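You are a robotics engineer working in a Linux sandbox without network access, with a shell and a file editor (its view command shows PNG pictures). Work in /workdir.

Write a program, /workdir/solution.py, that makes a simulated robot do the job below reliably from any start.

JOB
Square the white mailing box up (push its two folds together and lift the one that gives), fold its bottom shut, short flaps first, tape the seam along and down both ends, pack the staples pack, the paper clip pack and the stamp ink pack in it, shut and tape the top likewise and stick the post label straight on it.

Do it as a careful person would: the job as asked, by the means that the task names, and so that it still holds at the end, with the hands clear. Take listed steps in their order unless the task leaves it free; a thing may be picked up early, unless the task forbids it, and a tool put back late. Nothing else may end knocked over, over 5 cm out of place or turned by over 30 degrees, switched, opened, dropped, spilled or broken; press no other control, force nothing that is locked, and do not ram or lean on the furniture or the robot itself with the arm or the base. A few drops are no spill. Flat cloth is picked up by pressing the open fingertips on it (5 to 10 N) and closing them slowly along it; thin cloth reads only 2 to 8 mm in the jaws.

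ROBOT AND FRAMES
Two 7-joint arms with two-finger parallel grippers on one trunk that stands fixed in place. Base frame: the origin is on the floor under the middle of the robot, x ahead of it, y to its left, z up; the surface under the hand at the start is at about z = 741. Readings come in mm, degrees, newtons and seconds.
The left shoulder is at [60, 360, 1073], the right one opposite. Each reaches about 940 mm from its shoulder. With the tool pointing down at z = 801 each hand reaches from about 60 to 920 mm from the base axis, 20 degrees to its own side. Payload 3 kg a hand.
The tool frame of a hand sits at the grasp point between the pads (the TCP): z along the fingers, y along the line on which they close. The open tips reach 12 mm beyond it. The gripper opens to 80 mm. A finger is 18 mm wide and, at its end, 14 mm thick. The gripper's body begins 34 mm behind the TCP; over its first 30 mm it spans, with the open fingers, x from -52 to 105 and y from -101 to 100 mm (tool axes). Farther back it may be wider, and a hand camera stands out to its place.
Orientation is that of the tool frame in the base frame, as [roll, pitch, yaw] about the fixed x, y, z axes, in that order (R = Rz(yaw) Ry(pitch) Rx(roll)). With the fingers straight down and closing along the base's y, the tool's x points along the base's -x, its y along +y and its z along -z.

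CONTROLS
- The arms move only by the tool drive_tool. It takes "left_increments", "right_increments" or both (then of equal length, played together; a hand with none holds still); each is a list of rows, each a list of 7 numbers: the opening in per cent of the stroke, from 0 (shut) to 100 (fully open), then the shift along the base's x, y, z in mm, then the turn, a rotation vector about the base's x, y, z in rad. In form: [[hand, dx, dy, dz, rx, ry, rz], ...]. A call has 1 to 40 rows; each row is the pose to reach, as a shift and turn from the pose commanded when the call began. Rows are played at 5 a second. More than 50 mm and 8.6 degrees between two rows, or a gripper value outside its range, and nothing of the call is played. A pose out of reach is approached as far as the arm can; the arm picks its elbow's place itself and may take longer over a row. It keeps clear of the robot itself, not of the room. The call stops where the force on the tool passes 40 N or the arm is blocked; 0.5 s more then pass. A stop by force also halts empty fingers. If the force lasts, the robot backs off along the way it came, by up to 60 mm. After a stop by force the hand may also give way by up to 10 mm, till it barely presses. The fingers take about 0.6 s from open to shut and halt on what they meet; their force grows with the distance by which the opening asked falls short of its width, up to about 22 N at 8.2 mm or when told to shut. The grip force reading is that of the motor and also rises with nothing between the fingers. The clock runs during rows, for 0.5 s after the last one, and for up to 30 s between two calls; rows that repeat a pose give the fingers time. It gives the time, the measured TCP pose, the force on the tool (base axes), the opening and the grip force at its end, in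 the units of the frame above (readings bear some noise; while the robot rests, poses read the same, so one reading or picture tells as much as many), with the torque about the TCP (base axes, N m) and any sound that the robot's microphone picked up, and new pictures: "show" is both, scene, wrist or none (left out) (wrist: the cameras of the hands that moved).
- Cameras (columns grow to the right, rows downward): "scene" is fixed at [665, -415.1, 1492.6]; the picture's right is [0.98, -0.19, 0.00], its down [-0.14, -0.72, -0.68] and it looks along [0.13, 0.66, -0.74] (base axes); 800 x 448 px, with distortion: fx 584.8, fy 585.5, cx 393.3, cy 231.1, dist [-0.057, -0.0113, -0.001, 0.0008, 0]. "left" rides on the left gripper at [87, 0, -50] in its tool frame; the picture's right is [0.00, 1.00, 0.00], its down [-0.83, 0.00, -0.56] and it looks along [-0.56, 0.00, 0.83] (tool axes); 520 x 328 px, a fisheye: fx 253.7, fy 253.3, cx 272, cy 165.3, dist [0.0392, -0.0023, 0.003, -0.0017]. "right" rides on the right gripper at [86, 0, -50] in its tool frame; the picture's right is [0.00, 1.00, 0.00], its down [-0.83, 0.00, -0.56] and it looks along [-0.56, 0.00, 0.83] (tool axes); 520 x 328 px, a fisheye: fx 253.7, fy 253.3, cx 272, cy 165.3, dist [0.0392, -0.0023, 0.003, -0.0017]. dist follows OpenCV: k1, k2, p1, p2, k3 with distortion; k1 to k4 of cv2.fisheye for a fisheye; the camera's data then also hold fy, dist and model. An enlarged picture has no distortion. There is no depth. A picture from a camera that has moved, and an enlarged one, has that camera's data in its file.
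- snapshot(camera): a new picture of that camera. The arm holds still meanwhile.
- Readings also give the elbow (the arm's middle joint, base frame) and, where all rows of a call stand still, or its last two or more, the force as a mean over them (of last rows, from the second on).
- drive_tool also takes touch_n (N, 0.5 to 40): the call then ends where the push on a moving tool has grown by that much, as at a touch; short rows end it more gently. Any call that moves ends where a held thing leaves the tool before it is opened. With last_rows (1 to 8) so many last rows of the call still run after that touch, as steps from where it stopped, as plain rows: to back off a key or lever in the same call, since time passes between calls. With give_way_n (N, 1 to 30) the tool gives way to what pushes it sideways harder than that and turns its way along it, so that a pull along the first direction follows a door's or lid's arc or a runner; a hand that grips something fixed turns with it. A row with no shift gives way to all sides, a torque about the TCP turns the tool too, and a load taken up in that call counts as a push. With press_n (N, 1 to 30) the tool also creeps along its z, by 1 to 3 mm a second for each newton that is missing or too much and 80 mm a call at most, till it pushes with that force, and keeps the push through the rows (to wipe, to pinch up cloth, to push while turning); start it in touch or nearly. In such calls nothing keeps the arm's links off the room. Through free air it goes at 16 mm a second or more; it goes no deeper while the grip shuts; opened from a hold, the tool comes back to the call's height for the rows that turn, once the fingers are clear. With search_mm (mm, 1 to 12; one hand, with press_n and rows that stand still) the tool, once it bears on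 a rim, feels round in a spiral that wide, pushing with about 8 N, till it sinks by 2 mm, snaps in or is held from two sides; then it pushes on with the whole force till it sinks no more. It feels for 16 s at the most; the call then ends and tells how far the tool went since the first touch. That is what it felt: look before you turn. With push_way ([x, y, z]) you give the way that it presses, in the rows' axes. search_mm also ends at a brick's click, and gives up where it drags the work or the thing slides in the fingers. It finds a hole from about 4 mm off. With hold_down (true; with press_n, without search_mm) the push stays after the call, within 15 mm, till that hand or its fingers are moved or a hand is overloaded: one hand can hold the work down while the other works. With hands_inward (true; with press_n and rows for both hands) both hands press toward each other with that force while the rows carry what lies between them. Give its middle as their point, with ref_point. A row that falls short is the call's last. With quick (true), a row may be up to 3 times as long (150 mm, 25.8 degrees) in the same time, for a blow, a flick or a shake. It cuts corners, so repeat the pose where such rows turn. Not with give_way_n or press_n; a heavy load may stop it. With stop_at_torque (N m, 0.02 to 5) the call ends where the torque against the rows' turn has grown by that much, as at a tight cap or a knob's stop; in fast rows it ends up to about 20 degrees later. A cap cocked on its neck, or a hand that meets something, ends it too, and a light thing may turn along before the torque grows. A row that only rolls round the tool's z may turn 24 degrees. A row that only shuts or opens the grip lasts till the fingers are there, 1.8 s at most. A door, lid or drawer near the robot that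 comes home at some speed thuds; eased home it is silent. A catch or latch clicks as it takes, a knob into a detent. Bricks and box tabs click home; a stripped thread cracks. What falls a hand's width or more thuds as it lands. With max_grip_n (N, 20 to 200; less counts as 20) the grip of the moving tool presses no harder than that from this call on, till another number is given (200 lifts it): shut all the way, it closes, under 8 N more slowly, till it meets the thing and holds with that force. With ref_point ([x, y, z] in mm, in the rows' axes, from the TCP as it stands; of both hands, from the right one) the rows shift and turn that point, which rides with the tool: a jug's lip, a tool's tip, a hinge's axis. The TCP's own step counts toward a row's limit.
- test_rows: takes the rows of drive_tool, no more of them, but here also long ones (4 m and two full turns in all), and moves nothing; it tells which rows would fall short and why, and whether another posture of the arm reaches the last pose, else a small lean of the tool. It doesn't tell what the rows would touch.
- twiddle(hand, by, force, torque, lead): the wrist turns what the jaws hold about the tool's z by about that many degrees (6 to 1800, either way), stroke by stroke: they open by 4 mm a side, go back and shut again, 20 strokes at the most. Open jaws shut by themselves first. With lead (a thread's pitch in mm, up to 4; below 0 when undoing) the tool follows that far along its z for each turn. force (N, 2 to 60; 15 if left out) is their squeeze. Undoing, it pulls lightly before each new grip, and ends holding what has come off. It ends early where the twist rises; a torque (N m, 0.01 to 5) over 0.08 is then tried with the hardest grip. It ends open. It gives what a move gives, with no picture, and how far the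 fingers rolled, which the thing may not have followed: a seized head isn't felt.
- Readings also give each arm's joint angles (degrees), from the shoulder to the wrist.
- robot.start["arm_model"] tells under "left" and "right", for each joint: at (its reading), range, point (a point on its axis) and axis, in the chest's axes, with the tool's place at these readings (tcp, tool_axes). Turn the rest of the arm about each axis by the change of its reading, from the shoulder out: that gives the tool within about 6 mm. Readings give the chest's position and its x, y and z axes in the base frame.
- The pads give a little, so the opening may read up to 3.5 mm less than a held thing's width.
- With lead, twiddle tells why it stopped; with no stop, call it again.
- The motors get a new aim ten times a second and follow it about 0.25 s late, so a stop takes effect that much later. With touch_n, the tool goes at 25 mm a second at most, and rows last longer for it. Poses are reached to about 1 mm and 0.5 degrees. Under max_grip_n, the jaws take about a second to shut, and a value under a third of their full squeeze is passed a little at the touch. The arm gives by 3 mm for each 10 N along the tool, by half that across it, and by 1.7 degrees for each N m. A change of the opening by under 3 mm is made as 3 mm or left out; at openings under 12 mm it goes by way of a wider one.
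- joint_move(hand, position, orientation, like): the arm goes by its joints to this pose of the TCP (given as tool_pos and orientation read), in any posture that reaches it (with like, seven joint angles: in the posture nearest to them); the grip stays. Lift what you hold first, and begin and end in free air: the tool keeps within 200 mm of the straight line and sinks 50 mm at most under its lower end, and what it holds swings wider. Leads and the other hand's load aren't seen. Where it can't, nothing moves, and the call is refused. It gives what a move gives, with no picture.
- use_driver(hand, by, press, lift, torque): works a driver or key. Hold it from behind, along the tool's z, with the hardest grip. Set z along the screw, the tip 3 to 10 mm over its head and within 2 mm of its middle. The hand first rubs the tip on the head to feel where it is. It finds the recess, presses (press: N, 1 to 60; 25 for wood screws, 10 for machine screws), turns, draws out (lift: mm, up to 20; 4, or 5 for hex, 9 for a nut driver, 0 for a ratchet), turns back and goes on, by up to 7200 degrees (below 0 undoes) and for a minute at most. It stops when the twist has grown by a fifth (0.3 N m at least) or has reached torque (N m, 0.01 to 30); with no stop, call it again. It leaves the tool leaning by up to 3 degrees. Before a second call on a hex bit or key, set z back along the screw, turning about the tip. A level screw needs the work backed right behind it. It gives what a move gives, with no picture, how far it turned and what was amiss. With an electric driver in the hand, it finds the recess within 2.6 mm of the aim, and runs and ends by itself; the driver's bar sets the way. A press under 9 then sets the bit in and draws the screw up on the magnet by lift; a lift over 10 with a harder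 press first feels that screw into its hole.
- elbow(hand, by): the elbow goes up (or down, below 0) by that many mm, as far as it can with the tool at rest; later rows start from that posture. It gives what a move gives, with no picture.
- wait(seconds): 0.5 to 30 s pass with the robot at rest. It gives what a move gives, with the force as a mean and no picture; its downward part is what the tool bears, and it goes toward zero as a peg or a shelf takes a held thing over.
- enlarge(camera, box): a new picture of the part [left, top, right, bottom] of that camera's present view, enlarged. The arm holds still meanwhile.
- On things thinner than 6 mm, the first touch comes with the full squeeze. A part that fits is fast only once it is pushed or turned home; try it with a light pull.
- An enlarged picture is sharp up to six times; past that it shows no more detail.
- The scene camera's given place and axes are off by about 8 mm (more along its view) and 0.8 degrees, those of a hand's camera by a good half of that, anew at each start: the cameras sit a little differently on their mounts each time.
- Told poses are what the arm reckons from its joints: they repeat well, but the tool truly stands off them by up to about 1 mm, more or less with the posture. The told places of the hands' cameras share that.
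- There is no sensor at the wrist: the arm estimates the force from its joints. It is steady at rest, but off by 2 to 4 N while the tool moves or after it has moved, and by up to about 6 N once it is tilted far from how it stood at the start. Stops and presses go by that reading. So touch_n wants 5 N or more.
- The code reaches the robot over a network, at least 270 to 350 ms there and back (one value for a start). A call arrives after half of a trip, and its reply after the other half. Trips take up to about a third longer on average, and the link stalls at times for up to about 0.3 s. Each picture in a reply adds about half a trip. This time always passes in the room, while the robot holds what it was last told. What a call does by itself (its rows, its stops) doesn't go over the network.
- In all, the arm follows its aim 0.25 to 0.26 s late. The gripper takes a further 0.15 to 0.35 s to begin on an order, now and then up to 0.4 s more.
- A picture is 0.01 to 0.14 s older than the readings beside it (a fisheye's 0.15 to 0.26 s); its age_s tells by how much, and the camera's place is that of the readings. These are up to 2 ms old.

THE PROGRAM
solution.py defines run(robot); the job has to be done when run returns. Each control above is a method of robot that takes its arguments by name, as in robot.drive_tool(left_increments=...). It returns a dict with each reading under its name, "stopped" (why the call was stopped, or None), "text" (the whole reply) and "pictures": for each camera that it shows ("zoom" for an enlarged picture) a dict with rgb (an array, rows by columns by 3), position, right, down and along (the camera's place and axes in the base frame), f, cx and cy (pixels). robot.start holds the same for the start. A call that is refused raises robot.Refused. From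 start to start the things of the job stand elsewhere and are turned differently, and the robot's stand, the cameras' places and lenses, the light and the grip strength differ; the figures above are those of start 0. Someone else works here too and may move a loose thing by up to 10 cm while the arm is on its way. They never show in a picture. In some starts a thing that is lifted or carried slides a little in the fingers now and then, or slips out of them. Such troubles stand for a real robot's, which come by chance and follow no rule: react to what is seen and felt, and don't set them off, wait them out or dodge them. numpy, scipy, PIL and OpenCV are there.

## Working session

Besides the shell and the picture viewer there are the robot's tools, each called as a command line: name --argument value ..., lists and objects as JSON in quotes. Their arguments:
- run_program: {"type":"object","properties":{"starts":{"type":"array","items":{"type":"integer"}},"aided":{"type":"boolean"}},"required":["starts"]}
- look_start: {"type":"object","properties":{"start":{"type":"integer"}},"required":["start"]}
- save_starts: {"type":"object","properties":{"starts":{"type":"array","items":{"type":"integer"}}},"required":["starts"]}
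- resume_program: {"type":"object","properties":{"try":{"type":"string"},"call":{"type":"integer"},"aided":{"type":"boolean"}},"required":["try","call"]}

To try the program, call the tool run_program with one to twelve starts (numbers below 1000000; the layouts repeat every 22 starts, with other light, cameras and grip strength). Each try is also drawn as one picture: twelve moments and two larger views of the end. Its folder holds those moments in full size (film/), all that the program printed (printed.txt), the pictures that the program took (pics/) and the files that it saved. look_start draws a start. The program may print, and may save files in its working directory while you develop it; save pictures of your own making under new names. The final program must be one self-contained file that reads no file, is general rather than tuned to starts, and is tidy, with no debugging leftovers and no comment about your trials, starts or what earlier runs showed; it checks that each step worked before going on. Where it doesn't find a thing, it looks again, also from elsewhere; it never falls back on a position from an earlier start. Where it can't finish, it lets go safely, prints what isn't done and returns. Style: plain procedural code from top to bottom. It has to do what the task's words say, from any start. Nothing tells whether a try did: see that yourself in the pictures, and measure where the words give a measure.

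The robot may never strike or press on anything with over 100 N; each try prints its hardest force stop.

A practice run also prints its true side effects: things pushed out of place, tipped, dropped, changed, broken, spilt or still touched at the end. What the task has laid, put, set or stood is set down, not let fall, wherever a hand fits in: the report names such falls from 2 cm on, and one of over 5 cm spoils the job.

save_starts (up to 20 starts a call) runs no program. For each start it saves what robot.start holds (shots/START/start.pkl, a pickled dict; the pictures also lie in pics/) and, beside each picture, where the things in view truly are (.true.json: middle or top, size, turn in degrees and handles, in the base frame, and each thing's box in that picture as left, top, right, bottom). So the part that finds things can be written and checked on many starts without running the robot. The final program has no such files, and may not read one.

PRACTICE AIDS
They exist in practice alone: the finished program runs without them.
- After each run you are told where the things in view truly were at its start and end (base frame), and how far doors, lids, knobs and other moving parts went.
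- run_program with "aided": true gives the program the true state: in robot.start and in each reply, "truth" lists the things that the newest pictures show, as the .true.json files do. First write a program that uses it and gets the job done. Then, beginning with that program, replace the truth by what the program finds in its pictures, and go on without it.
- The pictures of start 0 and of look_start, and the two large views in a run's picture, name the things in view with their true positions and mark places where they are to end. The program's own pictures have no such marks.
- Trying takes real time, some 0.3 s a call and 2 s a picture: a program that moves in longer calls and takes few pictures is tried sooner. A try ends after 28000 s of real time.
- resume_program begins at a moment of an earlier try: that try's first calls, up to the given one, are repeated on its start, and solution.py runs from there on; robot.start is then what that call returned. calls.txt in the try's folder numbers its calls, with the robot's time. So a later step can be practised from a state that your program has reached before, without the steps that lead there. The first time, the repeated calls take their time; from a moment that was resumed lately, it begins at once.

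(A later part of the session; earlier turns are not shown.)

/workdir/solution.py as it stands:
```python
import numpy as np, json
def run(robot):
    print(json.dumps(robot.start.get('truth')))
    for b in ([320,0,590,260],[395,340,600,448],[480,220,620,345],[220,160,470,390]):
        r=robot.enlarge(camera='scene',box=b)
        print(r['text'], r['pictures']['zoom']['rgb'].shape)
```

View /workdir/v/a.png

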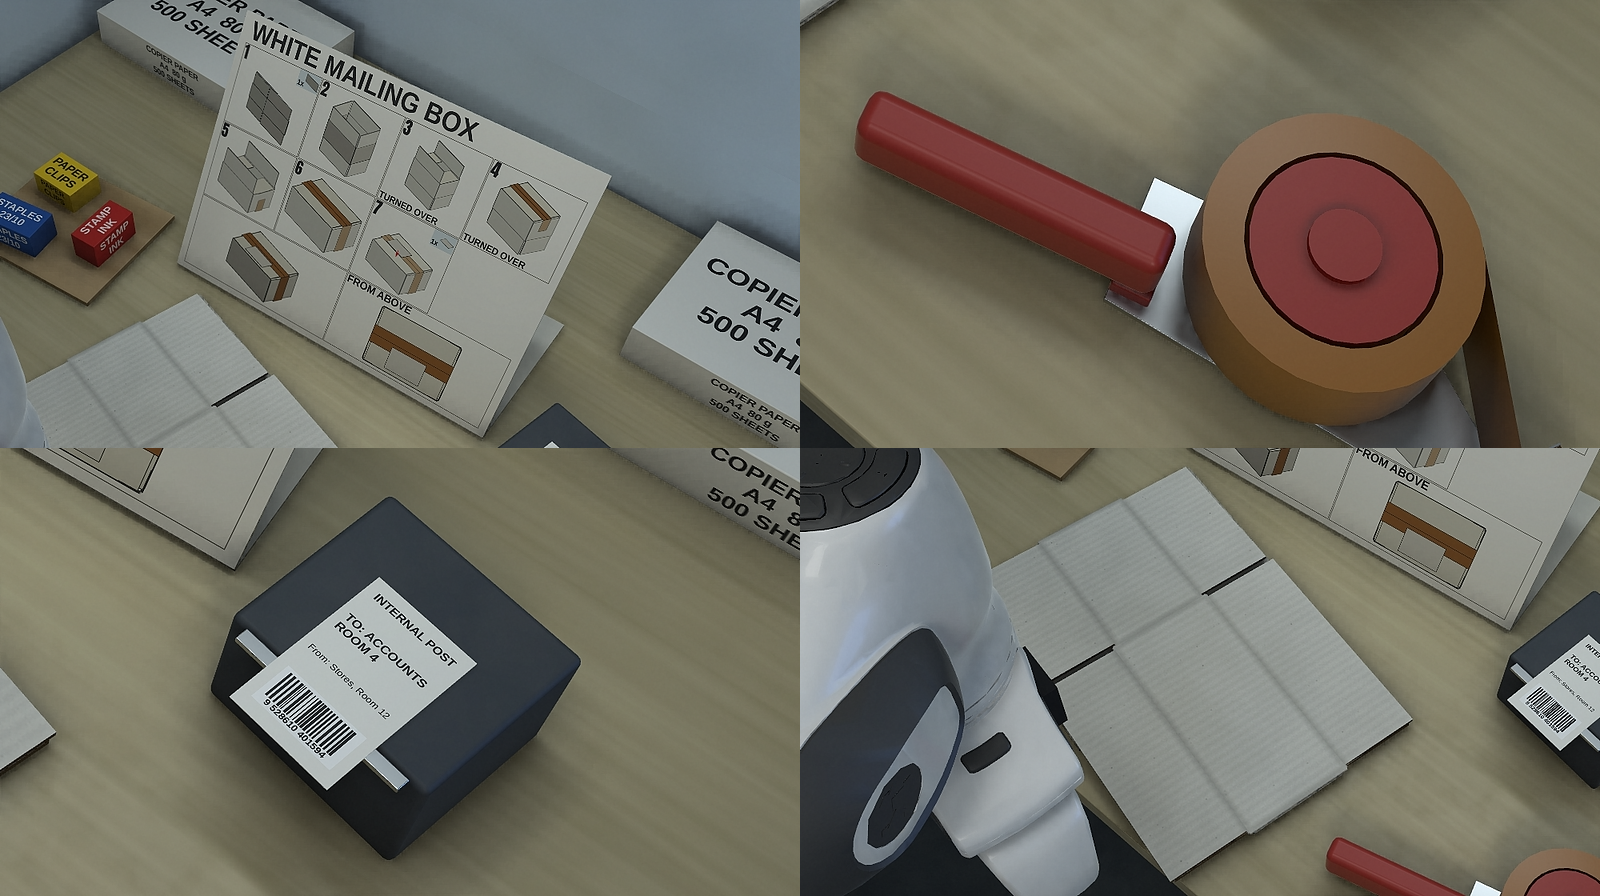

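View /workdir/runs/003_start8/film.png

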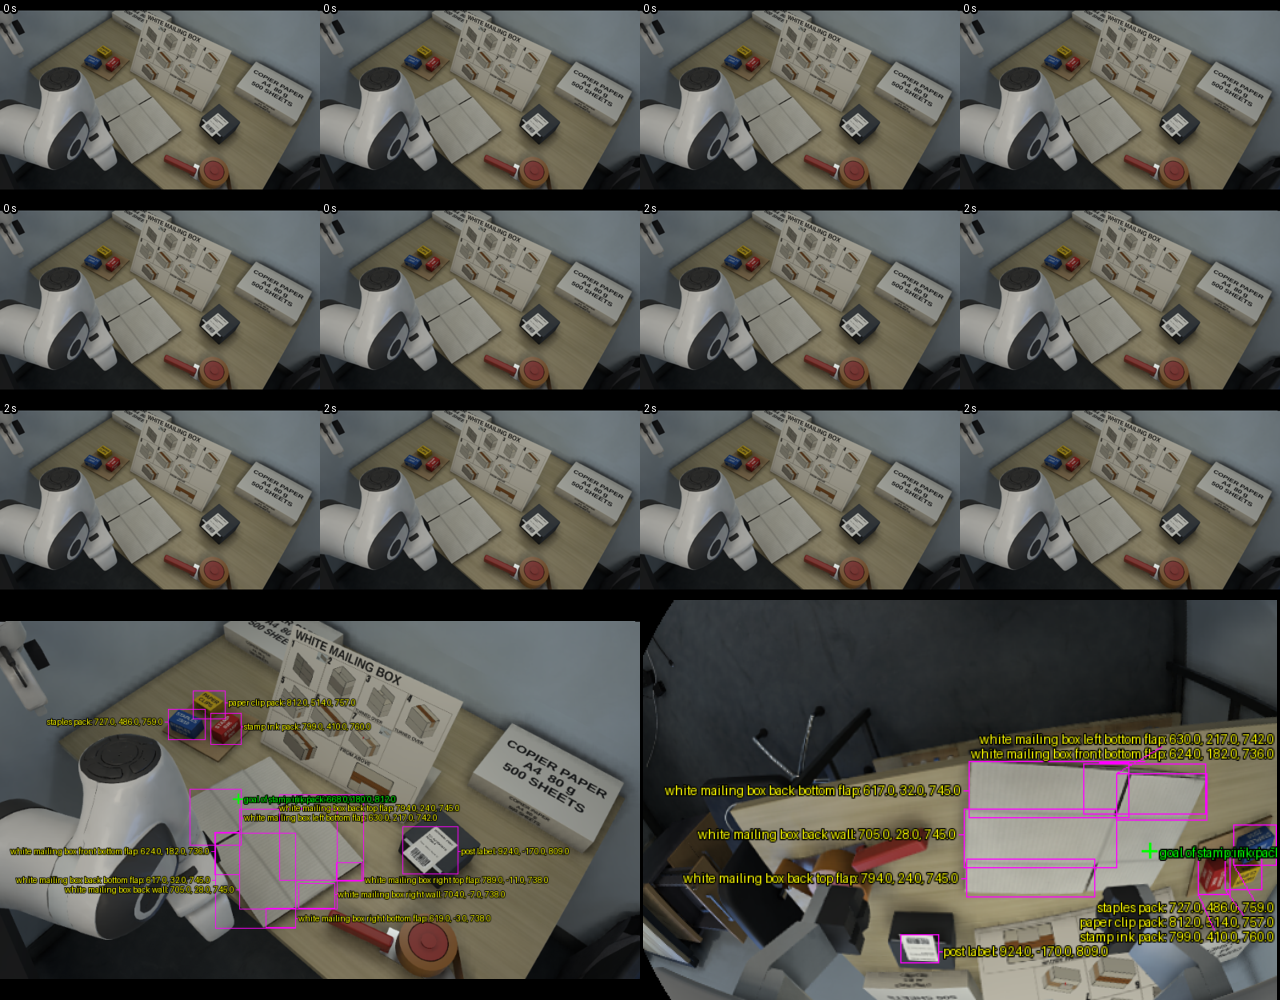

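```bash
mkdir -p /workdir/src /workdir/exp && cd /workdir && cat > src/base.py <<'E'
import numpy as np
import cv2
from scipy.spatial.transform import Rotation
from scipy.optimize import least_squares

HANDS = ("left", "right")
X, Y, Z = np.eye(3)
S = {}


def unit(v):
    v = np.asarray(v, float)
    return v / np.linalg.norm(v)


def rot(axis, deg):
    return Rotation.from_rotvec(unit(axis) * np.radians(deg)).as_matrix()


def rotvec(R):
    return Rotation.from_matrix(R).as_rotvec()


def frame(p=(0, 0, 0), R=np.eye(3)):
    T = np.eye(4)
    T[:3, :3], T[:3, 3] = R, p
    return T


def inv(T):
    return frame(-T[:3, :3].T @ T[:3, 3], T[:3, :3].T)


def at(T, p):
    return np.asarray(p, float) @ T[:3, :3].T + T[:3, 3]


def tool(p, z, x):
    """A tool pose: fingers along z, the camera's side as near to x as can be."""
    z = unit(z)
    y = unit(np.cross(z, x))
    return frame(p, np.column_stack([np.cross(y, z), y, z]))


def shifted(T, d):
    return frame(T[:3, 3] + d, T[:3, :3])


def turned(T, axis, deg, about):
    R = rot(axis, deg)
    return frame(about + R @ (T[:3, 3] - about), R @ T[:3, :3])


def measured(hand):
    r = S["last"]
    return frame(r[hand + "_tool_pos"], Rotation.from_euler("xyz", r[hand + "_orientation"], degrees=True).as_matrix())


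def force(hand):
    return np.array(S["last"][hand + "_wrist_force"], float)


def width(hand):
    return S["last"][hand + "_gripper_width"]


def note(reply):
    S["last"].update(reply)
    return reply


def begin(robot):
    S.update(robot=robot, last=dict(robot.start))
    S["aim"] = {h: measured(h) for h in HANDS}
    S["grip"] = {h: width(h) for h in HANDS}


def between(A, B, t):
    w = rotvec(B[:3, :3] @ A[:3, :3].T)
    return frame(A[:3, 3] + t * (B[:3, 3] - A[:3, 3]), Rotation.from_rotvec(t * w).as_matrix() @ A[:3, :3])


def gap(A, B):
    return np.linalg.norm(A[:3, 3] - B[:3, 3]), np.degrees(np.linalg.norm(rotvec(B[:3, :3] @ A[:3, :3].T)))


def move(left=None, right=None, step=40.0, turn=8.0, **options):
    """Drive one or both hands through a pose or a list of poses; gives the reason of a stop, if any."""
    ways = {h: [w] if isinstance(w, np.ndarray) else list(w) for h, w in zip(HANDS, (left, right)) if w is not None}
    legs = max(len(w) for w in ways.values())
    ways = {h: [S["aim"][h]] + w + w[-1:] * (legs - len(w)) for h, w in ways.items()}
    poses = {h: [] for h in ways}
    for i in range(legs):
        gaps = [gap(w[i], w[i + 1]) for w in ways.values()]
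        n = max(1, int(np.ceil(max(max(d / step, a / turn) for d, a in gaps) - 1e-6)))
        for h, w in ways.items():
            poses[h] += [between(w[i], w[i + 1], (k + 1) / n) for k in range(n)]
    for first in range(0, len(next(iter(poses.values()))), 40):
        rows = {}
        for h in ways:
            A = S["aim"][h]
            rows[h + "_increments"] = [
                [float(np.clip(S["grip"][h] / 0.8, 0, 100)), *map(float, T[:3, 3] - A[:3, 3]),
                 *map(float, rotvec(T[:3, :3] @ A[:3, :3].T))] for T in poses[h][first:first + 40]]
        reply = note(S["robot"].drive_tool(**rows, **options))
        for h in ways:
            S["aim"][h] = poses[h][first:first + 40][-1]
            d, a = gap(S["aim"][h], measured(h))
            if reply["stopped"] or "press_n" in options or "give_way_n" in options or d > 12 or a > 6:
                if not reply["stopped"] and (d > 12 or a > 6) and "press_n" not in options:
                    print("SHORT", h, round(d, 1), round(a, 1), extra(reply))
                S["aim"][h] = measured(h)
        if reply["stopped"]:
            return reply["stopped"]
    return None


def go(hand, way, **options):
    return move(**{hand: way}, **options)


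def grip(hand, mm, **options):
    S["grip"][hand] = mm
    go(hand, S["aim"][hand], **options)
    return width(hand)


def project(cam, P):
    """Pixels of base-frame points."""
    q = (np.asarray(P, float) - cam["position"]) @ np.array([cam["right"], cam["down"], cam["along"]]).T
    k = cam.get("dist")
    if k is not None and cam.get("model") == "fisheye":
        r = np.hypot(q[..., 0], q[..., 1]) + 1e-9
        t = np.arctan2(r, q[..., 2])
        s = t * (1 + k[0] * t**2 + k[1] * t**4 + k[2] * t**6 + k[3] * t**8) / r
        s = np.where(t > 1.45, 1e3, s)
        u, v = q[..., 0] * s, q[..., 1] * s
    else:
        depth = np.maximum(q[..., 2], 1e-3)
        u, v = q[..., 0] / depth, q[..., 1] / depth
        if k is not None:
            r2 = np.minimum(u * u + v * v, 1.5)
            s = 1 + k[0] * r2 + k[1] * r2**2 + k[4] * r2**3
            u, v = (u * s + 2 * k[2] * u * v + k[3] * (r2 + 2 * u * u),
                    v * s + k[2] * (r2 + 2 * v * v) + 2 * k[3] * u * v)
    return np.stack([cam["cx"] + cam["f"] * u, cam["cy"] + cam.get("fy", cam["f"]) * v], -1)
E
cat > src/dev.py <<'E'


# ---- DEV ----
import json, pickle
np.set_printoptions(precision=1, suppress=True, linewidth=200)
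KEYS = ("clock", "left_", "right_", "chest")
def extra(reply):
    return " | ".join(l for l in reply["text"].split("\n") if not l.startswith(KEYS))
def st(tag="", hands=HANDS):
    r = S["last"]
    print(tag, "t%.0f" % r["clock"], " ".join("%s %s F%s w%.1f" % (h[0].upper(), np.array(r[h + "_tool_pos"]), force(h), width(h)) for h in hands), extra(r)[:300])
def truth():
    S.setdefault("T", {})
    for t in S["last"].get("truth") or []:
        S["T"][t["name"].replace("white mailing ", "")] = t
    return S["T"]
def snap(cam="scene"):
    r = note(S["robot"].snapshot(camera=cam)); truth()
    return r["pictures"][cam]
def zoom(cam, box):
    r = note(S["robot"].enlarge(camera=cam, box=[int(b) for b in box])); truth()
    return r["pictures"]["zoom"]
def angles():
    return " ".join("%s=%.0f" % ("".join(w[:2] if w in ("back","bottom") else w[0] for w in t["name"].split()[3:]), t["now"]) for t in sorted(S["last"].get("truth") or [], key=lambda t: t["name"].split()[4:]+t["name"].split()) if "now" in t)
E
cat > mk.sh <<'E'
#!/bin/bash
cd /workdir; cat src/base.py src/dev.py "$@" > solution.py; python3 -m py_compile solution.py
E
chmod +x mk.sh
cat > exp/e1.py <<'E'
def look_pose(target, along, dist, xdir):
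    # camera looks along `along` at target
    along=unit(along); y=unit(np.cross(along,xdir)); xx=np.cross(y,along)
    z=0.83*along+0.56*xx
    T=tool([0,0,0],z,xx)
    T[:3,3]=np.array(target)-dist*along-T[:3,:3]@np.array([87,0,-50])
    return T
def run(robot):
    begin(robot)
    g=np.array([636,-424,768.])
    for al,xd,d in (([0.0,0,-1],[-1,0,0],260),([0.8,0,-0.6],[-1,0,0],260),([0.3,0.6,-0.6],[-.3,-1,0],300)):
        T=look_pose(g,al,d,xd)
        print(go("right",[shifted(T,[0,0,1000-T[2,3]]),T])); st("look",["right"])
        snap("right"); print(truth().get("red tape gun"))
        zoom("right",[100,50,440,270])
    print(S["last"].keys())
    zoom("scene",[270,10,400,110]);zoom("scene",[380,0,510,100]);zoom("scene",[280,85,400,175]);zoom("scene",[380,65,500,155])
E
./mk.sh exp/e1.py
cat > tile.py <<'E'
import sys,glob,cv2,numpy as np,os
# usage: tile.py [-r run] [-c cols] [-w width] patterns...
a=sys.argv[1:]; run=sorted(glob.glob('/workdir/runs/*'),key=lambda p:int(os.path.basename(p).split('_')[0]))[-1]; cols=2; W=800; out='a'
while a and a[0] in('-r','-c','-w','-o'):
    if a[0]=='-r': run=glob.glob('/workdir/runs/%03d_*'%int(a[1]))[0]
    if a[0]=='-c': cols=int(a[1])
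    if a[0]=='-w': W=int(a[1])
    if a[0]=='-o': out=a[1]
    a=a[2:]
fs=[]
for p in a or ['*']:
    if p=='film': fs+=sorted(glob.glob(run+'/film/*.png'))
    elif p.startswith('/'): fs+=sorted(glob.glob(run+p))
    elif ':' in p:
        lo,hi=p.split(':'); fs+=[f for f in sorted(glob.glob(run+'/pics/*.png'))][int(lo) if lo else None:int(hi) if hi else None]
    else: fs+=[f for f in sorted(glob.glob(run+'/pics/*'+p+'*.png')) if '/000_' not in f]
H=int(W*448/800); ims=[]
for f in fs:
    m=cv2.imread(f); s=min(W/m.shape[1],H/m.shape[0]); m=cv2.resize(m,None,fx=s,fy=s,interpolation=cv2.INTER_AREA if s<1 else cv2.INTER_CUBIC)
    c=np.zeros((H,W,3),np.uint8); c[:m.shape[0],:m.shape[1]]=m[:H,:W]; c=(255*(c/255.)**0.8).astype(np.uint8); cv2.putText(c,os.path.basename(f)[:-4],(4,16),0,0.5,(0,255,255),1); ims.append(c)
while len(ims)%cols: ims.append(ims[0]*0)
cv2.imwrite('/workdir/v/%s.png'%out,np.vstack([np.hstack(ims[i:i+cols]) for i in range(0,len(ims),cols)])); print(run,len(fs))
E
```

```text
(no output)
```

run_program --starts '[9]' --aided true

```text
start 9: the program ran to its end; ended at 15 s after 13 calls; force stops 0; side effects: none; picture: runs/004_start9/film.png
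truly, at the start (base frame, mm): white mailing box middle [712.0, 3.0, 740.0], turned -101.0 degrees; staples pack middle [779.0, 320.0, 764.0], turned -85.0 degrees; white mailing box inside top [669.0, 11.0, 817.0], turned -101.0 degrees; paper clip pack middle [869.0, 321.0, 762.0], turned -95.0 degrees; stamp ink pack middle [826.0, 226.0, 765.0], turned -1.0 degrees; post label middle [850.0, -333.0, 814.0], turned -92.0 degrees; white mailing box back bottom flap middle [597.0, -127.0, 750.0], turned to 0.0 degrees (shut 90.0, open 0.0); white mailing box back wall middle [684.0, -144.0, 750.0], turned to 178.0 degrees (shut 90.0, open 0.0); red tape gun middle [636.0, -424.0, 768.0], turned -84.0 degrees; white mailing box back top flap middle [771.0, -161.0, 750.0], turned to 0.0 degrees (shut 90.0, open 0.0); white mailing box left bottom flap middle [636.0, 54.0, 747.0], turned to 0.0 degrees (shut 90.0, open 0.0); white mailing box front bottom flap middle [625.0, 20.0, 740.0], turned to 0.0 degrees (shut 90.0, open 0.0); label feeder middle [883.0, -334.0, 776.0], turned -92.0 degrees; white mailing box left wall middle [719.0, 37.0, 747.0], turned to 2.0 degrees (shut 90.0, open 0.0); order board middle [825.0, 281.0, 743.0], turned -89.0 degrees
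truly, at the end (base frame, mm): white mailing box middle [712.0, 3.0, 740.0], turned -101.0 degrees; staples pack middle [779.0, 320.0, 764.0], turned -85.0 degrees; white mailing box inside top [669.0, 11.0, 817.0], turned -101.0 degrees; paper clip pack middle [869.0, 321.0, 762.0], turned -95.0 degrees; stamp ink pack middle [826.0, 226.0, 765.0], turned -1.0 degrees; post label middle [850.0, -333.0, 814.0], turned -92.0 degrees; red tape gun middle [636.0, -424.0, 768.0], turned -84.0 degrees; white mailing box left bottom flap middle [636.0, 54.0, 747.0], turned to 0.0 degrees (shut 90.0, open 0.0); label feeder middle [883.0, -334.0, 776.0], turned -92.0 degrees; white mailing box right wall middle [677.0, -179.0, 743.0], turned to 2.0 degrees (shut 90.0, open 0.0); white mailing box right bottom flap middle [594.0, -163.0, 743.0], turned to -0.0 degrees (shut 90.0, open 0.0); white mailing box front bottom flap middle [625.0, 20.0, 740.0], turned to 0.0 degrees (shut 90.0, open 0.0); white mailing box right top flap middle [761.0, -195.0, 743.0], turned to -0.0 degrees (shut 90.0, open 0.0); white mailing box left wall middle [719.0, 37.0, 747.0], turned to 2.0 degrees (shut 90.0, open 0.0); order board middle [825.0, 281.0, 743.0], turned -89.0 degrees; white mailing box back wall middle [684.0, -144.0, 750.0], turned to 178.0 degrees (shut 90.0, open 0.0)
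truly, parts that move: white mailing box back bottom flap turns from 90 (shut) to 0 (open) degrees: 0 at the start, 0 to 0 on the way, 0 at the end; white mailing box back wall turns from 90 (shut) to 0 (open) degrees: 178 at the start, 178 to 178 on the way, 178 at the end; white mailing box back top flap turns from 90 (shut) to 0 (open) degrees: 0 at the start, 0 to 0 on the way, 0 at the end; white mailing box left bottom flap turns from 90 (shut) to 0 (open) degrees: 0 at the start, 0 to 0 on the way, 0 at the end; white mailing box front bottom flap turns from 90 (shut) to 0 (open) degrees: 0 at the start, 0 to 0 on the way, 0 at the end; white mailing box left wall turns from 90 (shut) to 0 (open) degrees: 2 at the start, 2 to 2 on the way, 2 at the end; white mailing box right wall turns from 90 (shut) to 0 (open) degrees: 2 at the start, 2 to 2 on the way, 2 at the end; white mailing box right bottom flap turns from 90 (shut) to 0 (open) degrees: -0 at the start, -0 to -0 on the way, -0 at the end
None
look t2 R [ 680.1 -424.   937.9] F[0.4 1.9 3.1] w80.0 right joints allow a turn about the tool's z of: [140.0, -220.0]
{'name': 'red tape gun', 'centre': [636.0, -424.0, 768.0], 'size': [307.0, 125.0, 58.0], 'yaw': -84.0, 'tilt': 0, 'foot_top_z': [739.0, 797.0], 'handles': [[609.0, -333.0, 768.0]]}
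None
look t6 R [ 526.6 -424.1  905.9] F[0.  1.3 1. ] w80.0 right joints allow a turn about the tool's z of: [140.0, -180.0]
{'name': 'red tape gun', 'centre': [636.0, -424.0, 768.0], 'size': [307.0, 125.0, 58.0], 'yaw': -84.0, 'tilt': 0, 'foot_top_z': [739.0, 797.0], 'handles': [[609.0, -333.0, 768.0]]}
None
look t11 R [ 568.9 -534.   939.3] F[-0.1  0.4  1.6] w80.0 right joints allow a turn about the tool's z of: [240.0, -90.0]
{'name': 'red tape gun', 'centre': [636.0, -424.0, 768.0], 'size': [307.0, 125.0, 58.0], 'yaw': -84.0, 'tilt': 0, 'foot_top_z': [739.0, 797.0], 'handles': [[609.0, -333.0, 768.0]]}
dict_keys(['stopped', 'text', 'clock', 'left_tool_pos', 'left_orientation', 'left_wrist_force', 'left_ft_torque', 'left_gripper_width', 'left_finger_force', 'left_joint angles', 'left_elbow', 'right_tool_pos', 'right_orientation', 'right_wrist_force', 'right_ft_torque', 'right_gripper_width', 'right_finger_force', 'right_joint angles', 'right_elbow', 'chest position', 'chest axes', 'truth', 'pictures', 'arm_model', "right joints allow a turn about the tool's z of", 'taken', '1.22 times; it has an f, cx and cy of its own'])
```

```bash
cd /workdir && python3 tile.py zoom
```

```text
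/workdir/runs/004_start9 7
```

View /workdir/v/a.png

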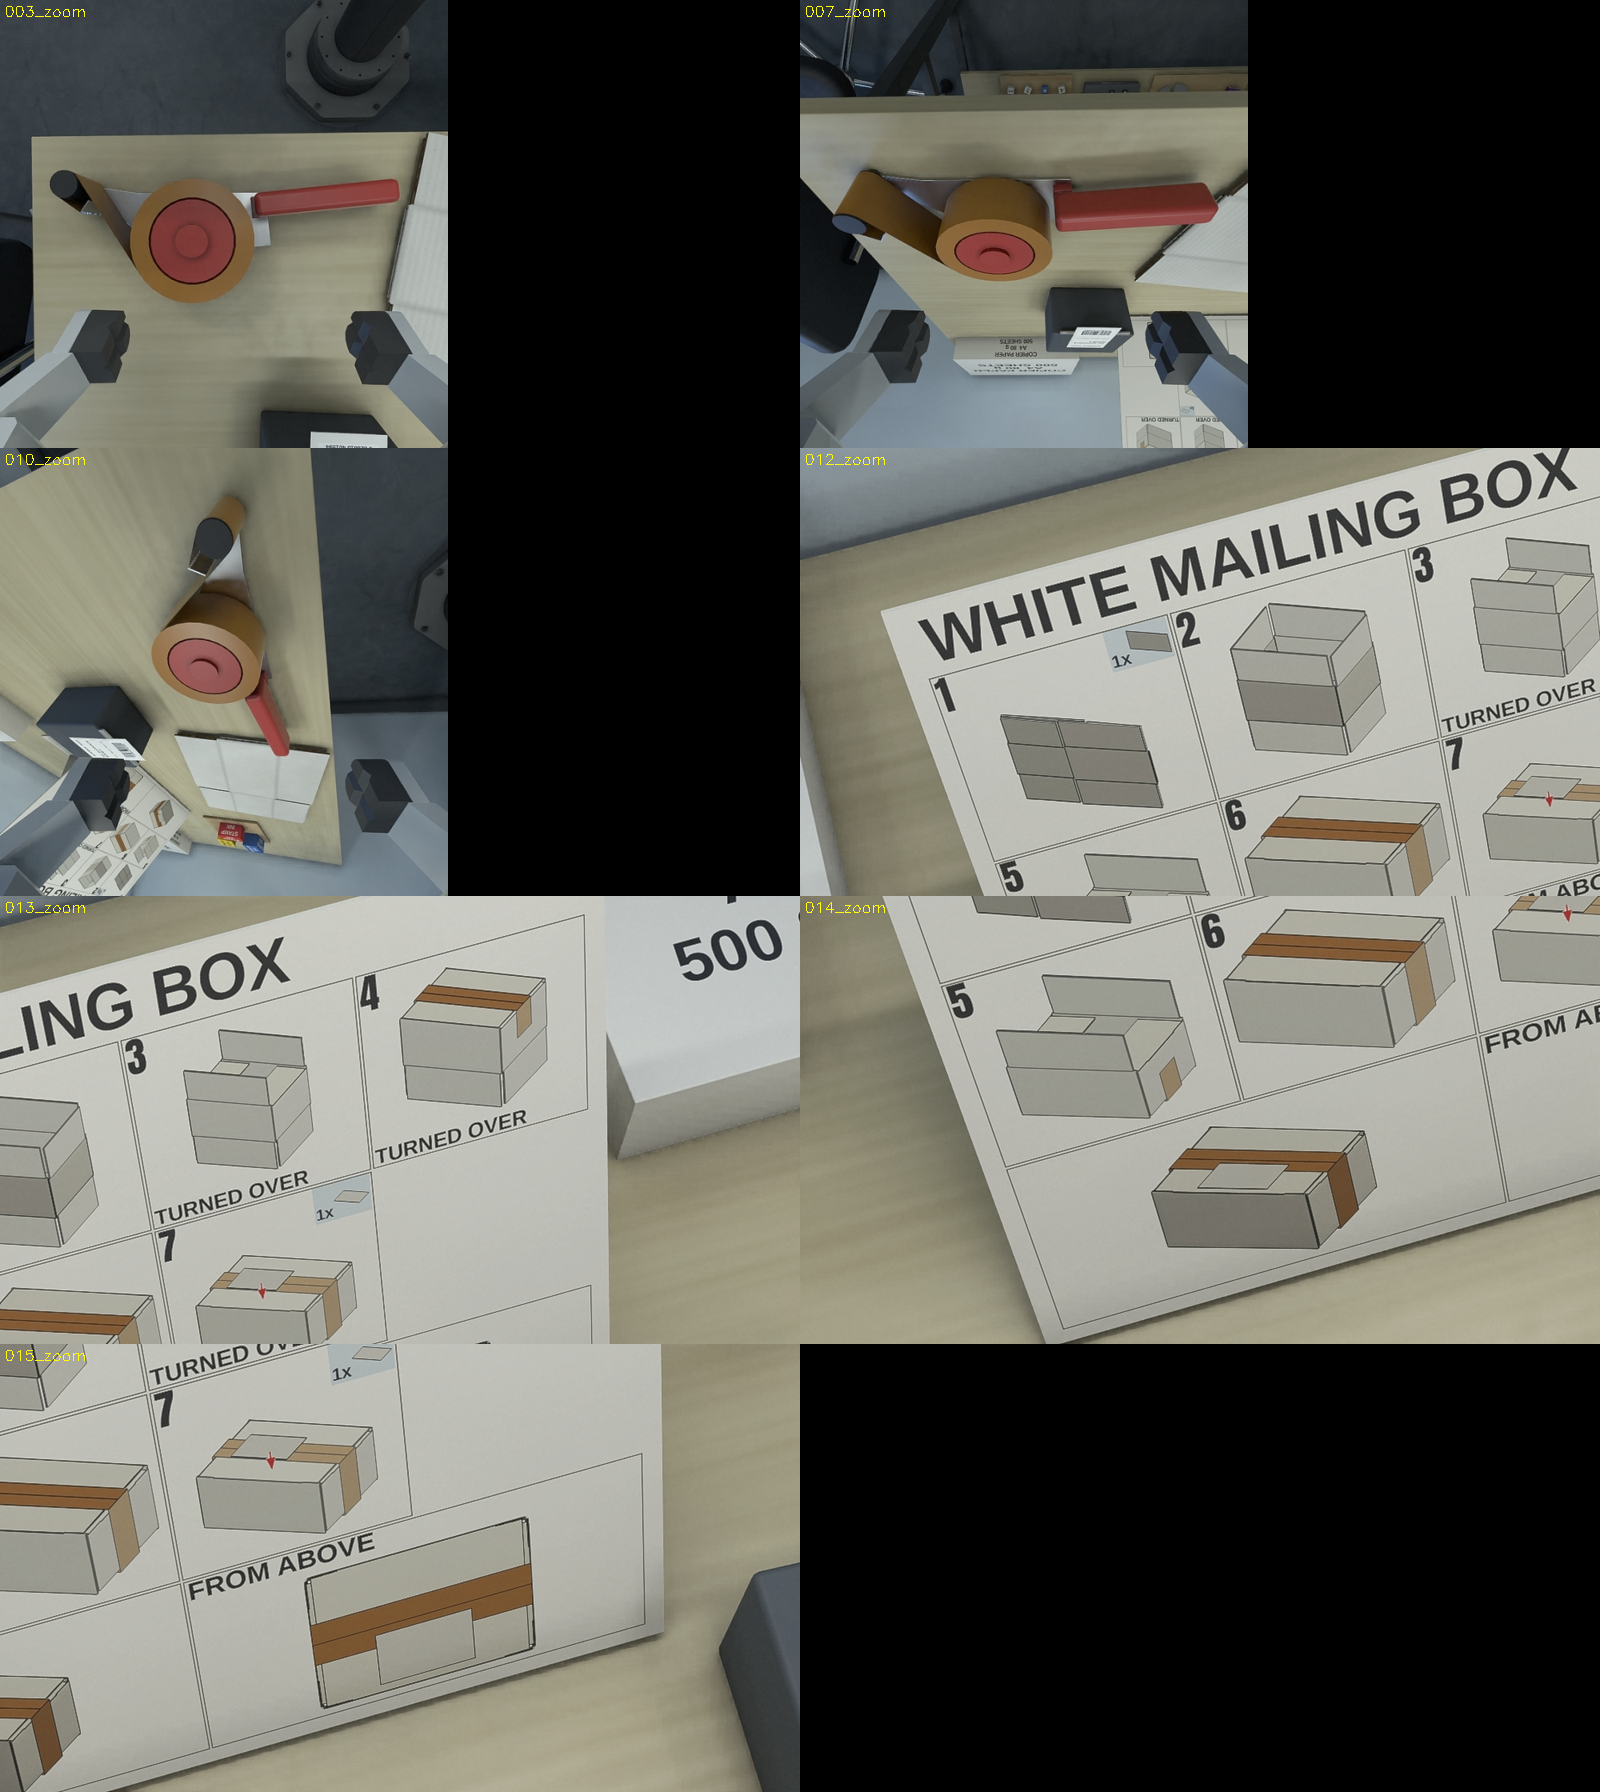

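```bash
cd /workdir && cat >> src/dev.py <<'E'
def look_pose(target, along, dist, xdir):
    along=unit(along); y=unit(np.cross(along,xdir)); xx=np.cross(y,along)
    z=0.83*along+0.56*xx
    T=tool([0,0,0],z,xx)
    T[:3,3]=np.array(target)-dist*along-T[:3,:3]@np.array([87,0,-50])
    return T
E
cat > exp/e1.py <<'E'
def run(robot):
    begin(robot)
    g=np.array([636,-424,768.]); u=np.array([np.cos(np.radians(-84)),np.sin(np.radians(-84)),0]); v=np.cross(Z,u)
    h=g+u*125-v*30
    for p,al,xd,d,w in ((h,[0.0,0,-1],[-1,0,0],300,45),(h,[-0.6,0.2,-0.6],[0,-1,0],300,45),(h,[0.,0.7,-0.6],[-.3,-1,0],300,45),(g,[0.0,0,-1],[-1,0,0],450,95)):
        T=look_pose(p,al,d,xd)
        print(go("right",[shifted(T,[0,0,max(0,1000-T[2,3])]),T])); st("look",["right"])
        zoom("right",[272-w,165-w,272+w,165+w])
E
./mk.sh exp/e1.py; sed -i 's/^H=int(W\*448\/800); ims=\[\]/m0=cv2.imread(fs[0]); H=int(W*m0.shape[0]\/m0.shape[1]); ims=[]/' tile.py
```

```text
(no output)
```

run_program --starts '[9]' --aided true

```text
start 9: the program ran to its end; ended at 14 s after 8 calls; force stops 0; side effects: none; picture: runs/005_start9/film.png
truly, at the start (base frame, mm): white mailing box middle [712.0, 3.0, 740.0], turned -101.0 degrees; staples pack middle [779.0, 320.0, 764.0], turned -85.0 degrees; white mailing box inside top [669.0, 11.0, 817.0], turned -101.0 degrees; paper clip pack middle [869.0, 321.0, 762.0], turned -95.0 degrees; stamp ink pack middle [826.0, 226.0, 765.0], turned -1.0 degrees; post label middle [850.0, -333.0, 814.0], turned -92.0 degrees; white mailing box back bottom flap middle [597.0, -127.0, 750.0], turned to 0.0 degrees (shut 90.0, open 0.0); white mailing box back wall middle [684.0, -144.0, 750.0], turned to 178.0 degrees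 (shut 90.0, open 0.0); red tape gun middle [636.0, -424.0, 768.0], turned -84.0 degrees; white mailing box back top flap middle [771.0, -161.0, 750.0], turned to 0.0 degrees (shut 90.0, open 0.0); white mailing box left bottom flap middle [636.0, 54.0, 747.0], turned to 0.0 degrees (shut 90.0, open 0.0); white mailing box front bottom flap middle [625.0, 20.0, 740.0], turned to 0.0 degrees (shut 90.0, open 0.0); label feeder middle [883.0, -334.0, 776.0], turned -92.0 degrees; white mailing box left wall middle [719.0, 37.0, 747.0], turned to 2.0 degrees (shut 90.0, open 0.0); order board middle [825.0, 281.0, 743.0], turned -89.0 degrees
truly, at the end (base frame, mm): white mailing box middle [712.0, 3.0, 740.0], turned -101.0 degrees; staples pack middle [779.0, 320.0, 764.0], turned -85.0 degrees; white mailing box inside top [669.0, 11.0, 817.0], turned -101.0 degrees; paper clip pack middle [869.0, 321.0, 762.0], turned -95.0 degrees; stamp ink pack middle [826.0, 226.0, 765.0], turned -1.0 degrees; post label middle [850.0, -333.0, 814.0], turned -92.0 degrees; red tape gun middle [636.0, -424.0, 768.0], turned -84.0 degrees; white mailing box left bottom flap middle [636.0, 54.0, 747.0], turned to 0.0 degrees (shut 90.0, open 0.0); label feeder middle [883.0, -334.0, 776.0], turned -92.0 degrees; white mailing box front bottom flap middle [625.0, 20.0, 740.0], turned to 0.0 degrees (shut 90.0, open 0.0); white mailing box left wall middle [719.0, 37.0, 747.0], turned to 2.0 degrees (shut 90.0, open 0.0); order board middle [825.0, 281.0, 743.0], turned -89.0 degrees
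truly, parts that move: white mailing box back bottom flap turns from 90 (shut) to 0 (open) degrees: 0 at the start, 0 to 0 on the way, 0 at the end; white mailing box back wall turns from 90 (shut) to 0 (open) degrees: 178 at the start, 178 to 178 on the way, 178 at the end; white mailing box back top flap turns from 90 (shut) to 0 (open) degrees: 0 at the start, 0 to 0 on the way, 0 at the end; white mailing box left bottom flap turns from 90 (shut) to 0 (open) degrees: 0 at the start, 0 to 0 on the way, 0 at the end; white mailing box front bottom flap turns from 90 (shut) to 0 (open) degrees: 0 at the start, 0 to 0 on the way, 0 at the end; white mailing box left wall turns from 90 (shut) to 0 (open) degrees: 2 at the start, 2 to 2 on the way, 2 at the end
None
look t3 R [ 663.2 -552.2  977.8] F[1.1 2.4 2.9] w80.0 right joints allow a turn about the tool's z of: [150.0, -200.0]
SHORT right 104.9 73.2 right hand out of reach, approached as far as the arm can: row 3 (row 3: the arm is stretched; short by 4.0 mm and 2.0 degrees) | right joints allow a turn about the tool's z of: [160.0, -170.0]
None
look t5 R [ 687.2 -553.3  982.9] F[1.6 0.7 1.3] w80.0 right hand out of reach, approached as far as the arm can: row 3 (row 3: the arm is stretched; short by 4.0 mm and 2.0 degrees) | right joints allow a turn about the tool's z of: [160.0, -170.0]
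None
look t9 R [ 637.3 -683.5  934.8] F[1.3 1.1 2. ] w80.0 right joints allow a turn about the tool's z of: [240.0, -110.0]
None
look t13 R [ 679.1 -422.6 1126.6] F[ 1.  -0.1  2. ] w80.0 right joints allow a turn about the tool's z of: [130.0, -200.0]
```

```bash
cd /workdir && python3 tile.py -w 672 zoom
```

```text
/workdir/runs/005_start9 4
```

View /workdir/v/a.png

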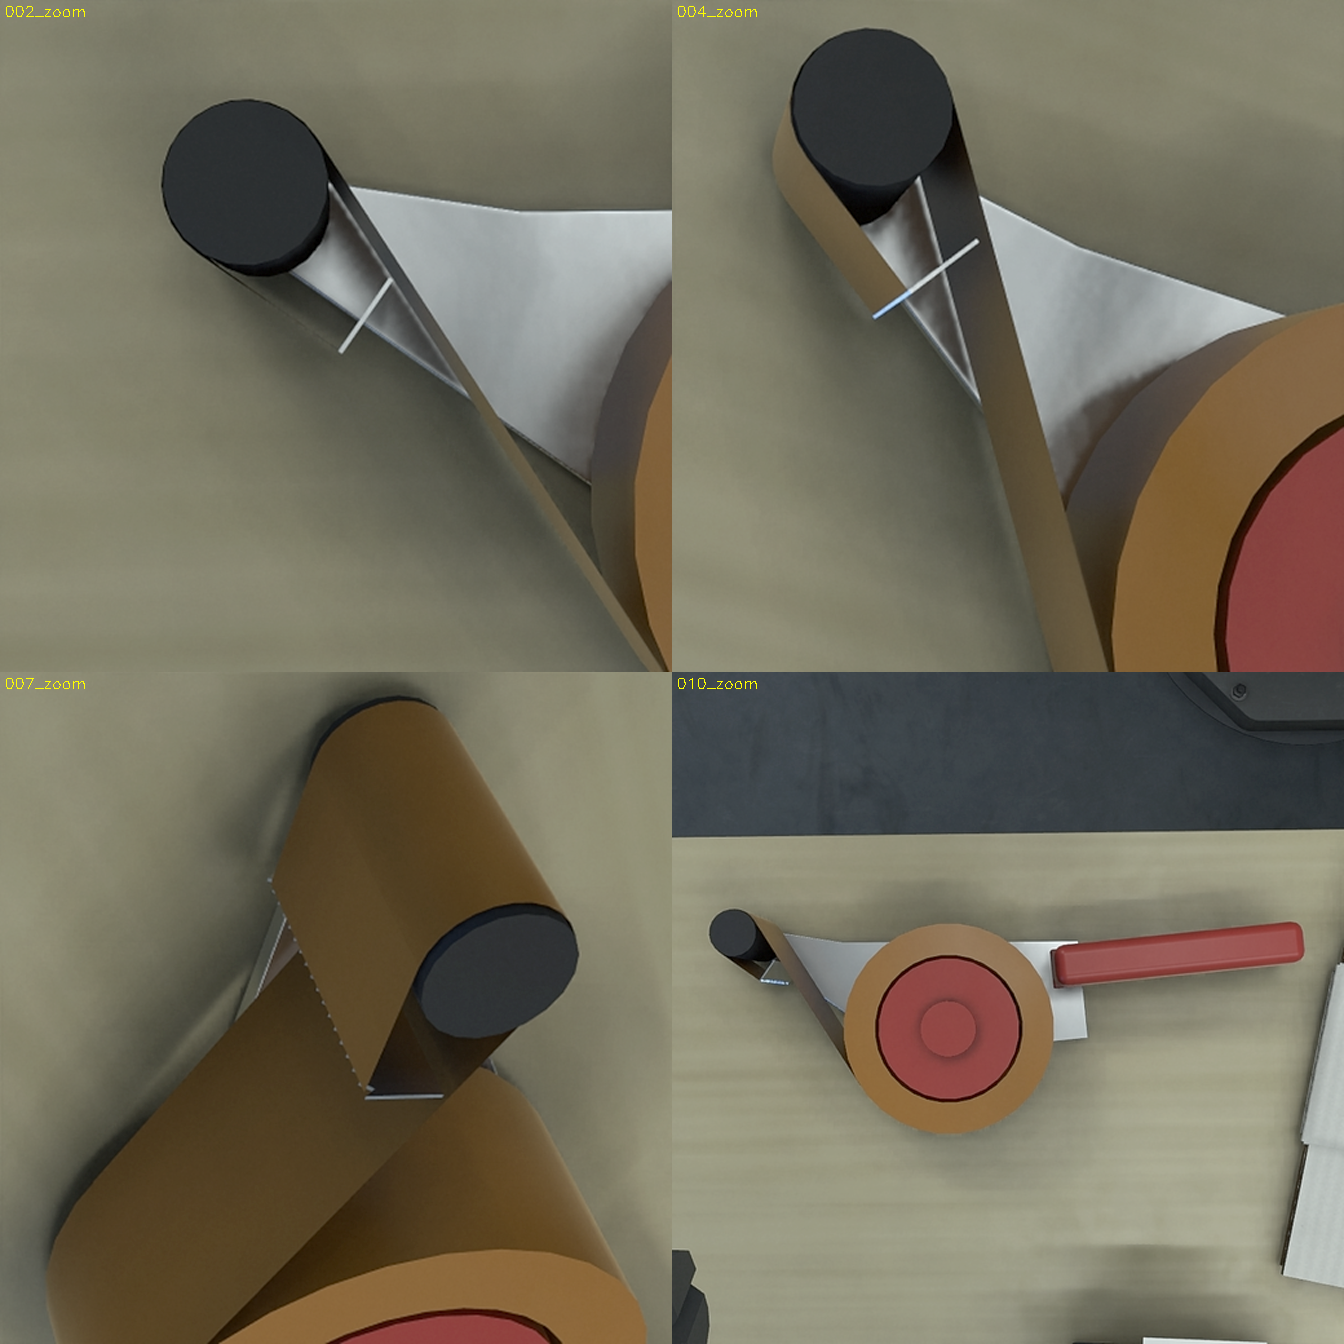

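```bash
cd /workdir && cat > exp/e2.py <<'E'
def run(robot):
    begin(robot)
    b=truth()["box"]; c=np.array(b["centre"]); zt=b["foot_top_z"][0]+0.3; c[2]=zt
    e=rot(Z,b["yaw"])@X; n=np.cross(Z,e)
    P=lambda a,h,d=0: c+a*e+h*Z+d*n
    def hand(a,h,tilt,side,camup=False):
        z=-side*e*np.sin(np.radians(tilt))-Z*np.cos(np.radians(tilt))
        return tool(P(a,h),z,(-side*e+Z) if camup else side*e)
    S["grip"]={"left":50,"right":50}
    move(left=hand(-140,150,40,-1,True),right=hand(285,150,10,1)); st("above")
    move(left=hand(-140,20,40,-1,True),right=hand(285,20,10,1)); st("low")
    snap()
    print(go("right",hand(285,5,10,1),touch_n=6,step=1.5)); st("touchR")
    go("right",shifted(S["aim"]["right"],2*Z)); 
    print(go("left",hand(-140,5,40,-1,True),touch_n=6,step=1.5)); st("touchL")
    go("left",shifted(S["aim"]["left"],2*Z))
    hl=S["aim"]["left"][2,3]-zt; hr=S["aim"]["right"][2,3]-zt
    print(hl,hr)
    go("left",hand(-125,hl,40,-1,True),step=4); st("L in")
    print(go("right",hand(255,hr,10,1),touch_n=8,step=2)); st("R in")
    snap("right"); snap("left"); print(angles())
    a0=(S["aim"]["right"][:3,3]-c)@e; print(a0)
    for lo,hi in ((2,15),(15,30),(30,45),(45,60)):
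        way=[hand(a0-152+150*np.cos(np.radians(t)),hr-5+150*np.sin(np.radians(t))-t/6,10,1) for t in np.linspace(lo,hi,6)]
        print(go("right",way)); st("arc%d"%hi); snap(); print(angles())
    snap("right"); snap("left")
    go("right",shifted(S["aim"]["right"],e*80),step=5); snap(); print(angles())
    note(robot.wait(seconds=10)); snap(); print(angles())
E
./mk.sh exp/e2.py
cat > pr.sh <<'E'
#!/bin/bash
d=$(ls -d /workdir/runs/* | sort -t/ -k4 -n | tail -${1:-1}); for x in $d; do echo "== $x"; cut -c1-${2:-260} $x/printed.txt; done
E
chmod +x pr.sh
```

```text
(no output)
```

run_program --starts '[9]' --aided true

```text
start 9: the program ran to its end; ended at 47 s after 25 calls; force stops 1, the hardest at 47 N; side effects: ct box left is still touched; picture: runs/006_start9/film.png
truly, at the start (base frame, mm): white mailing box middle [712.0, 3.0, 740.0], turned -101.0 degrees; staples pack middle [779.0, 320.0, 764.0], turned -85.0 degrees; white mailing box inside top [669.0, 11.0, 817.0], turned -101.0 degrees; paper clip pack middle [869.0, 321.0, 762.0], turned -95.0 degrees; stamp ink pack middle [826.0, 226.0, 765.0], turned -1.0 degrees; post label middle [850.0, -333.0, 814.0], turned -92.0 degrees; white mailing box back bottom flap middle [597.0, -127.0, 750.0], turned to 0.0 degrees (shut 90.0, open 0.0); white mailing box back wall middle [684.0, -144.0, 750.0], turned to 178.0 degrees (shut 90.0, open 0.0); red tape gun middle [636.0, -424.0, 768.0], turned -84.0 degrees; white mailing box back top flap middle [771.0, -161.0, 750.0], turned to 0.0 degrees (shut 90.0, open 0.0); white mailing box left bottom flap middle [636.0, 54.0, 747.0], turned to 0.0 degrees (shut 90.0, open 0.0); white mailing box front bottom flap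 middle [625.0, 20.0, 740.0], turned to 0.0 degrees (shut 90.0, open 0.0); label feeder middle [883.0, -334.0, 776.0], turned -92.0 degrees; white mailing box left wall middle [719.0, 37.0, 747.0], turned to 2.0 degrees (shut 90.0, open 0.0); order board middle [825.0, 281.0, 743.0], turned -89.0 degrees
truly, at the end (base frame, mm): staples pack middle [779.0, 320.0, 764.0], turned -85.0 degrees; white mailing box inside top [677.0, 45.0, 817.0], turned -101.0 degrees; paper clip pack middle [869.0, 321.0, 762.0], turned -95.0 degrees; stamp ink pack middle [826.0, 226.0, 765.0], turned -1.0 degrees; post label middle [850.0, -333.0, 814.0], turned -92.0 degrees; white mailing box left wall middle [728.0, 71.0, 747.0], turned to 2.0 degrees (shut 90.0, open 0.0); white mailing box left bottom flap middle [644.0, 87.0, 747.0], turned to 0.1 degrees (shut 90.0, open 0.0); white mailing box left top flap middle [811.0, 55.0, 747.0], turned to 0.1 degrees (shut 90.0, open 0.0); white mailing box front bottom flap middle [634.0, 54.0, 740.0], turned to 0.0 degrees (shut 90.0, open 0.0); white mailing box front top flap middle [808.0, 19.0, 740.0], turned to 0.0 degrees (shut 90.0, open 0.0); order board middle [825.0, 281.0, 743.0], turned -89.0 degrees; red tape gun middle [636.0, -423.0, 768.0], turned -80.0 degrees; white mailing box right wall middle [685.0, -145.0, 743.0], turned to 2.0 degrees (shut 90.0, open 0.0); white mailing box right top flap middle [769.0, -161.0, 743.0], turned to -0.0 degrees (shut 90.0, open 0.0); white mailing box right bottom flap middle [602.0, -129.0, 743.0], turned to -0.0 degrees (shut 90.0, open 0.0); white mailing box back wall middle [692.0, -111.0, 750.0], turned to 178.0 degrees (shut 90.0, open 0.0)
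truly, parts that move: white mailing box back bottom flap turns from 90 (shut) to 0 (open) degrees: 0 at the start, 0 to 0.4 on the way, 0.4 at the end; white mailing box back wall turns from 90 (shut) to 0 (open) degrees: 178 at the start, 178 to 178 on the way, 178 at the end; white mailing box back top flap turns from 90 (shut) to 0 (open) degrees: 0 at the start, 0 to 0.4 on the way, 0.4 at the end; white mailing box left bottom flap turns from 90 (shut) to 0 (open) degrees: 0 at the start, 0 to 0.1 on the way, 0.1 at the end; white mailing box front bottom flap turns from 90 (shut) to 0 (open) degrees: 0 at the start, 0 to 0 on the way, 0 at the end; white mailing box left wall turns from 90 (shut) to 0 (open) degrees: 2 at the start, 2 to 2 on the way, 2 at the end; white mailing box left top flap turns from 90 (shut) to 0 (open) degrees: 0 at the start, 0 to 0.1 on the way, 0.1 at the end; white mailing box front top flap turns from 90 (shut) to 0 (open) degrees: 0 at the start, 0 to 0 on the way, 0 at the end
e, as far along as the tool got
stopped in row 7 (left hand): the force on the tool changed by as much as was asked; the commanded pose now lies on the row's line, as far along as the tool got
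touchL t11 L [739.1 140.4 753.6] F[ 1.4  0.7 -0.3] w49.9 R [ 657.6 -277.1  754.3] F[0.8 0.9 1.2] w49.9 left joints allow a turn about the tool's z of: [300.0, -60.0] | stopped in row 7 (left hand): the force on the tool changed by as much as was asked; the commanded pose now lies on the row's line, as far along as the tool got
16.300000000000068 15.900000000000091
L in t14 L [735.8 126.  755.7] F[0.8 1.7 0.1] w49.9 R [ 657.7 -277.1  754.3] F[0.9 0.9 1.3] w49.9 left joints allow a turn about the tool's z of: [310.0, -60.0]
None
R in t18 L [736.8 128.7 756.9] F[0.5 4.2 1.7] w49.9 R [ 662.6 -249.8  753.8] F[-0.5 -5.2  0.4] w49.9 right joints allow a turn about the tool's z of: [230.0, -170.0]
fbof=0 lbof=0 rbof=-0 batf=0 ftf=0 ltf=0 rtf=-0 baw=178 lw=2 rw=2
255.0
None
arc15 t21 L [737.8 131.8 757.2] F[-0.8  9.   3.4] w49.9 R [ 664.7 -245.   785.6] F[-1.9 -9.4  0.6] w49.9 right joints allow a turn about the tool's z of: [230.0, -170.0]
fbof=0 lbof=0 rbof=-0 batf=0 ftf=0 ltf=0 rtf=-0 baw=178 lw=2 rw=2
None
arc30 t24 L [739.6 135.8 758. ] F[ 2.7 14.1  3.8] w49.9 R [ 667.6 -234.6  820.2] F[ -2.9 -18.5   2.9] w49.9 right joints allow a turn about the tool's z of: [220.0, -170.0]
fbof=0 lbof=0 rbof=-0 batf=0 ftf=0 ltf=0 rtf=-0 baw=178 lw=2 rw=2
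SHORT right 16.7 0.5 right joints allow a turn about the tool's z of: [220.0, -170.0]
None
arc45 t27 L [741.3 142.9 759.5] F[ 4.6 24.5  6. ] w49.9 R [ 672.9 -218.7  851.2] F[ -5.6 -32.6   9. ] w49.9 right joints allow a turn about the tool's z of: [220.0, -170.0]
fbof=0 lbof=0 rbof=-0 batf=0 ftf=0 ltf=0 rtf=-0 baw=178 lw=2 rw=2
stopped in row 2 (right hand): the force on the tool passed its limit at 47 N (the readings are from after the stop); the commanded pose is now the measured one
arc60 t29 L [741.8 143.6 760.8] F[-1.1  1.2  4.9] w50.1 R [ 672.9 -213.3  850.3] F[0.6 0.2 0.4] w49.9 right joints allow a turn about the tool's z of: [220.0, -170.0] | stops so far: 1, the hardest at 47 N | stopped in row 2 (right hand): the force on the tool passed its limit at 47 N (the readings are from after the stop); the commanded pose is now the measured one
fbof=0 lbof=0 rbof=-0 ftf=0 ltf=0 rtf=-0 baw=178 lw=2 rw=2
fbof=0 lbof=0 rbof=-0 batf=0 ftf=0 ltf=0 rtf=-0 baw=178 lw=2 rw=2
fbof=0 lbof=0 rbof=-0 batf=0 ftf=0 ltf=0 rtf=-0 baw=178 lw=2 rw=2
```

```bash
cd /workdir; python3 tile.py -w 520 -c 3
```

```text
/workdir/runs/006_start9 11
```

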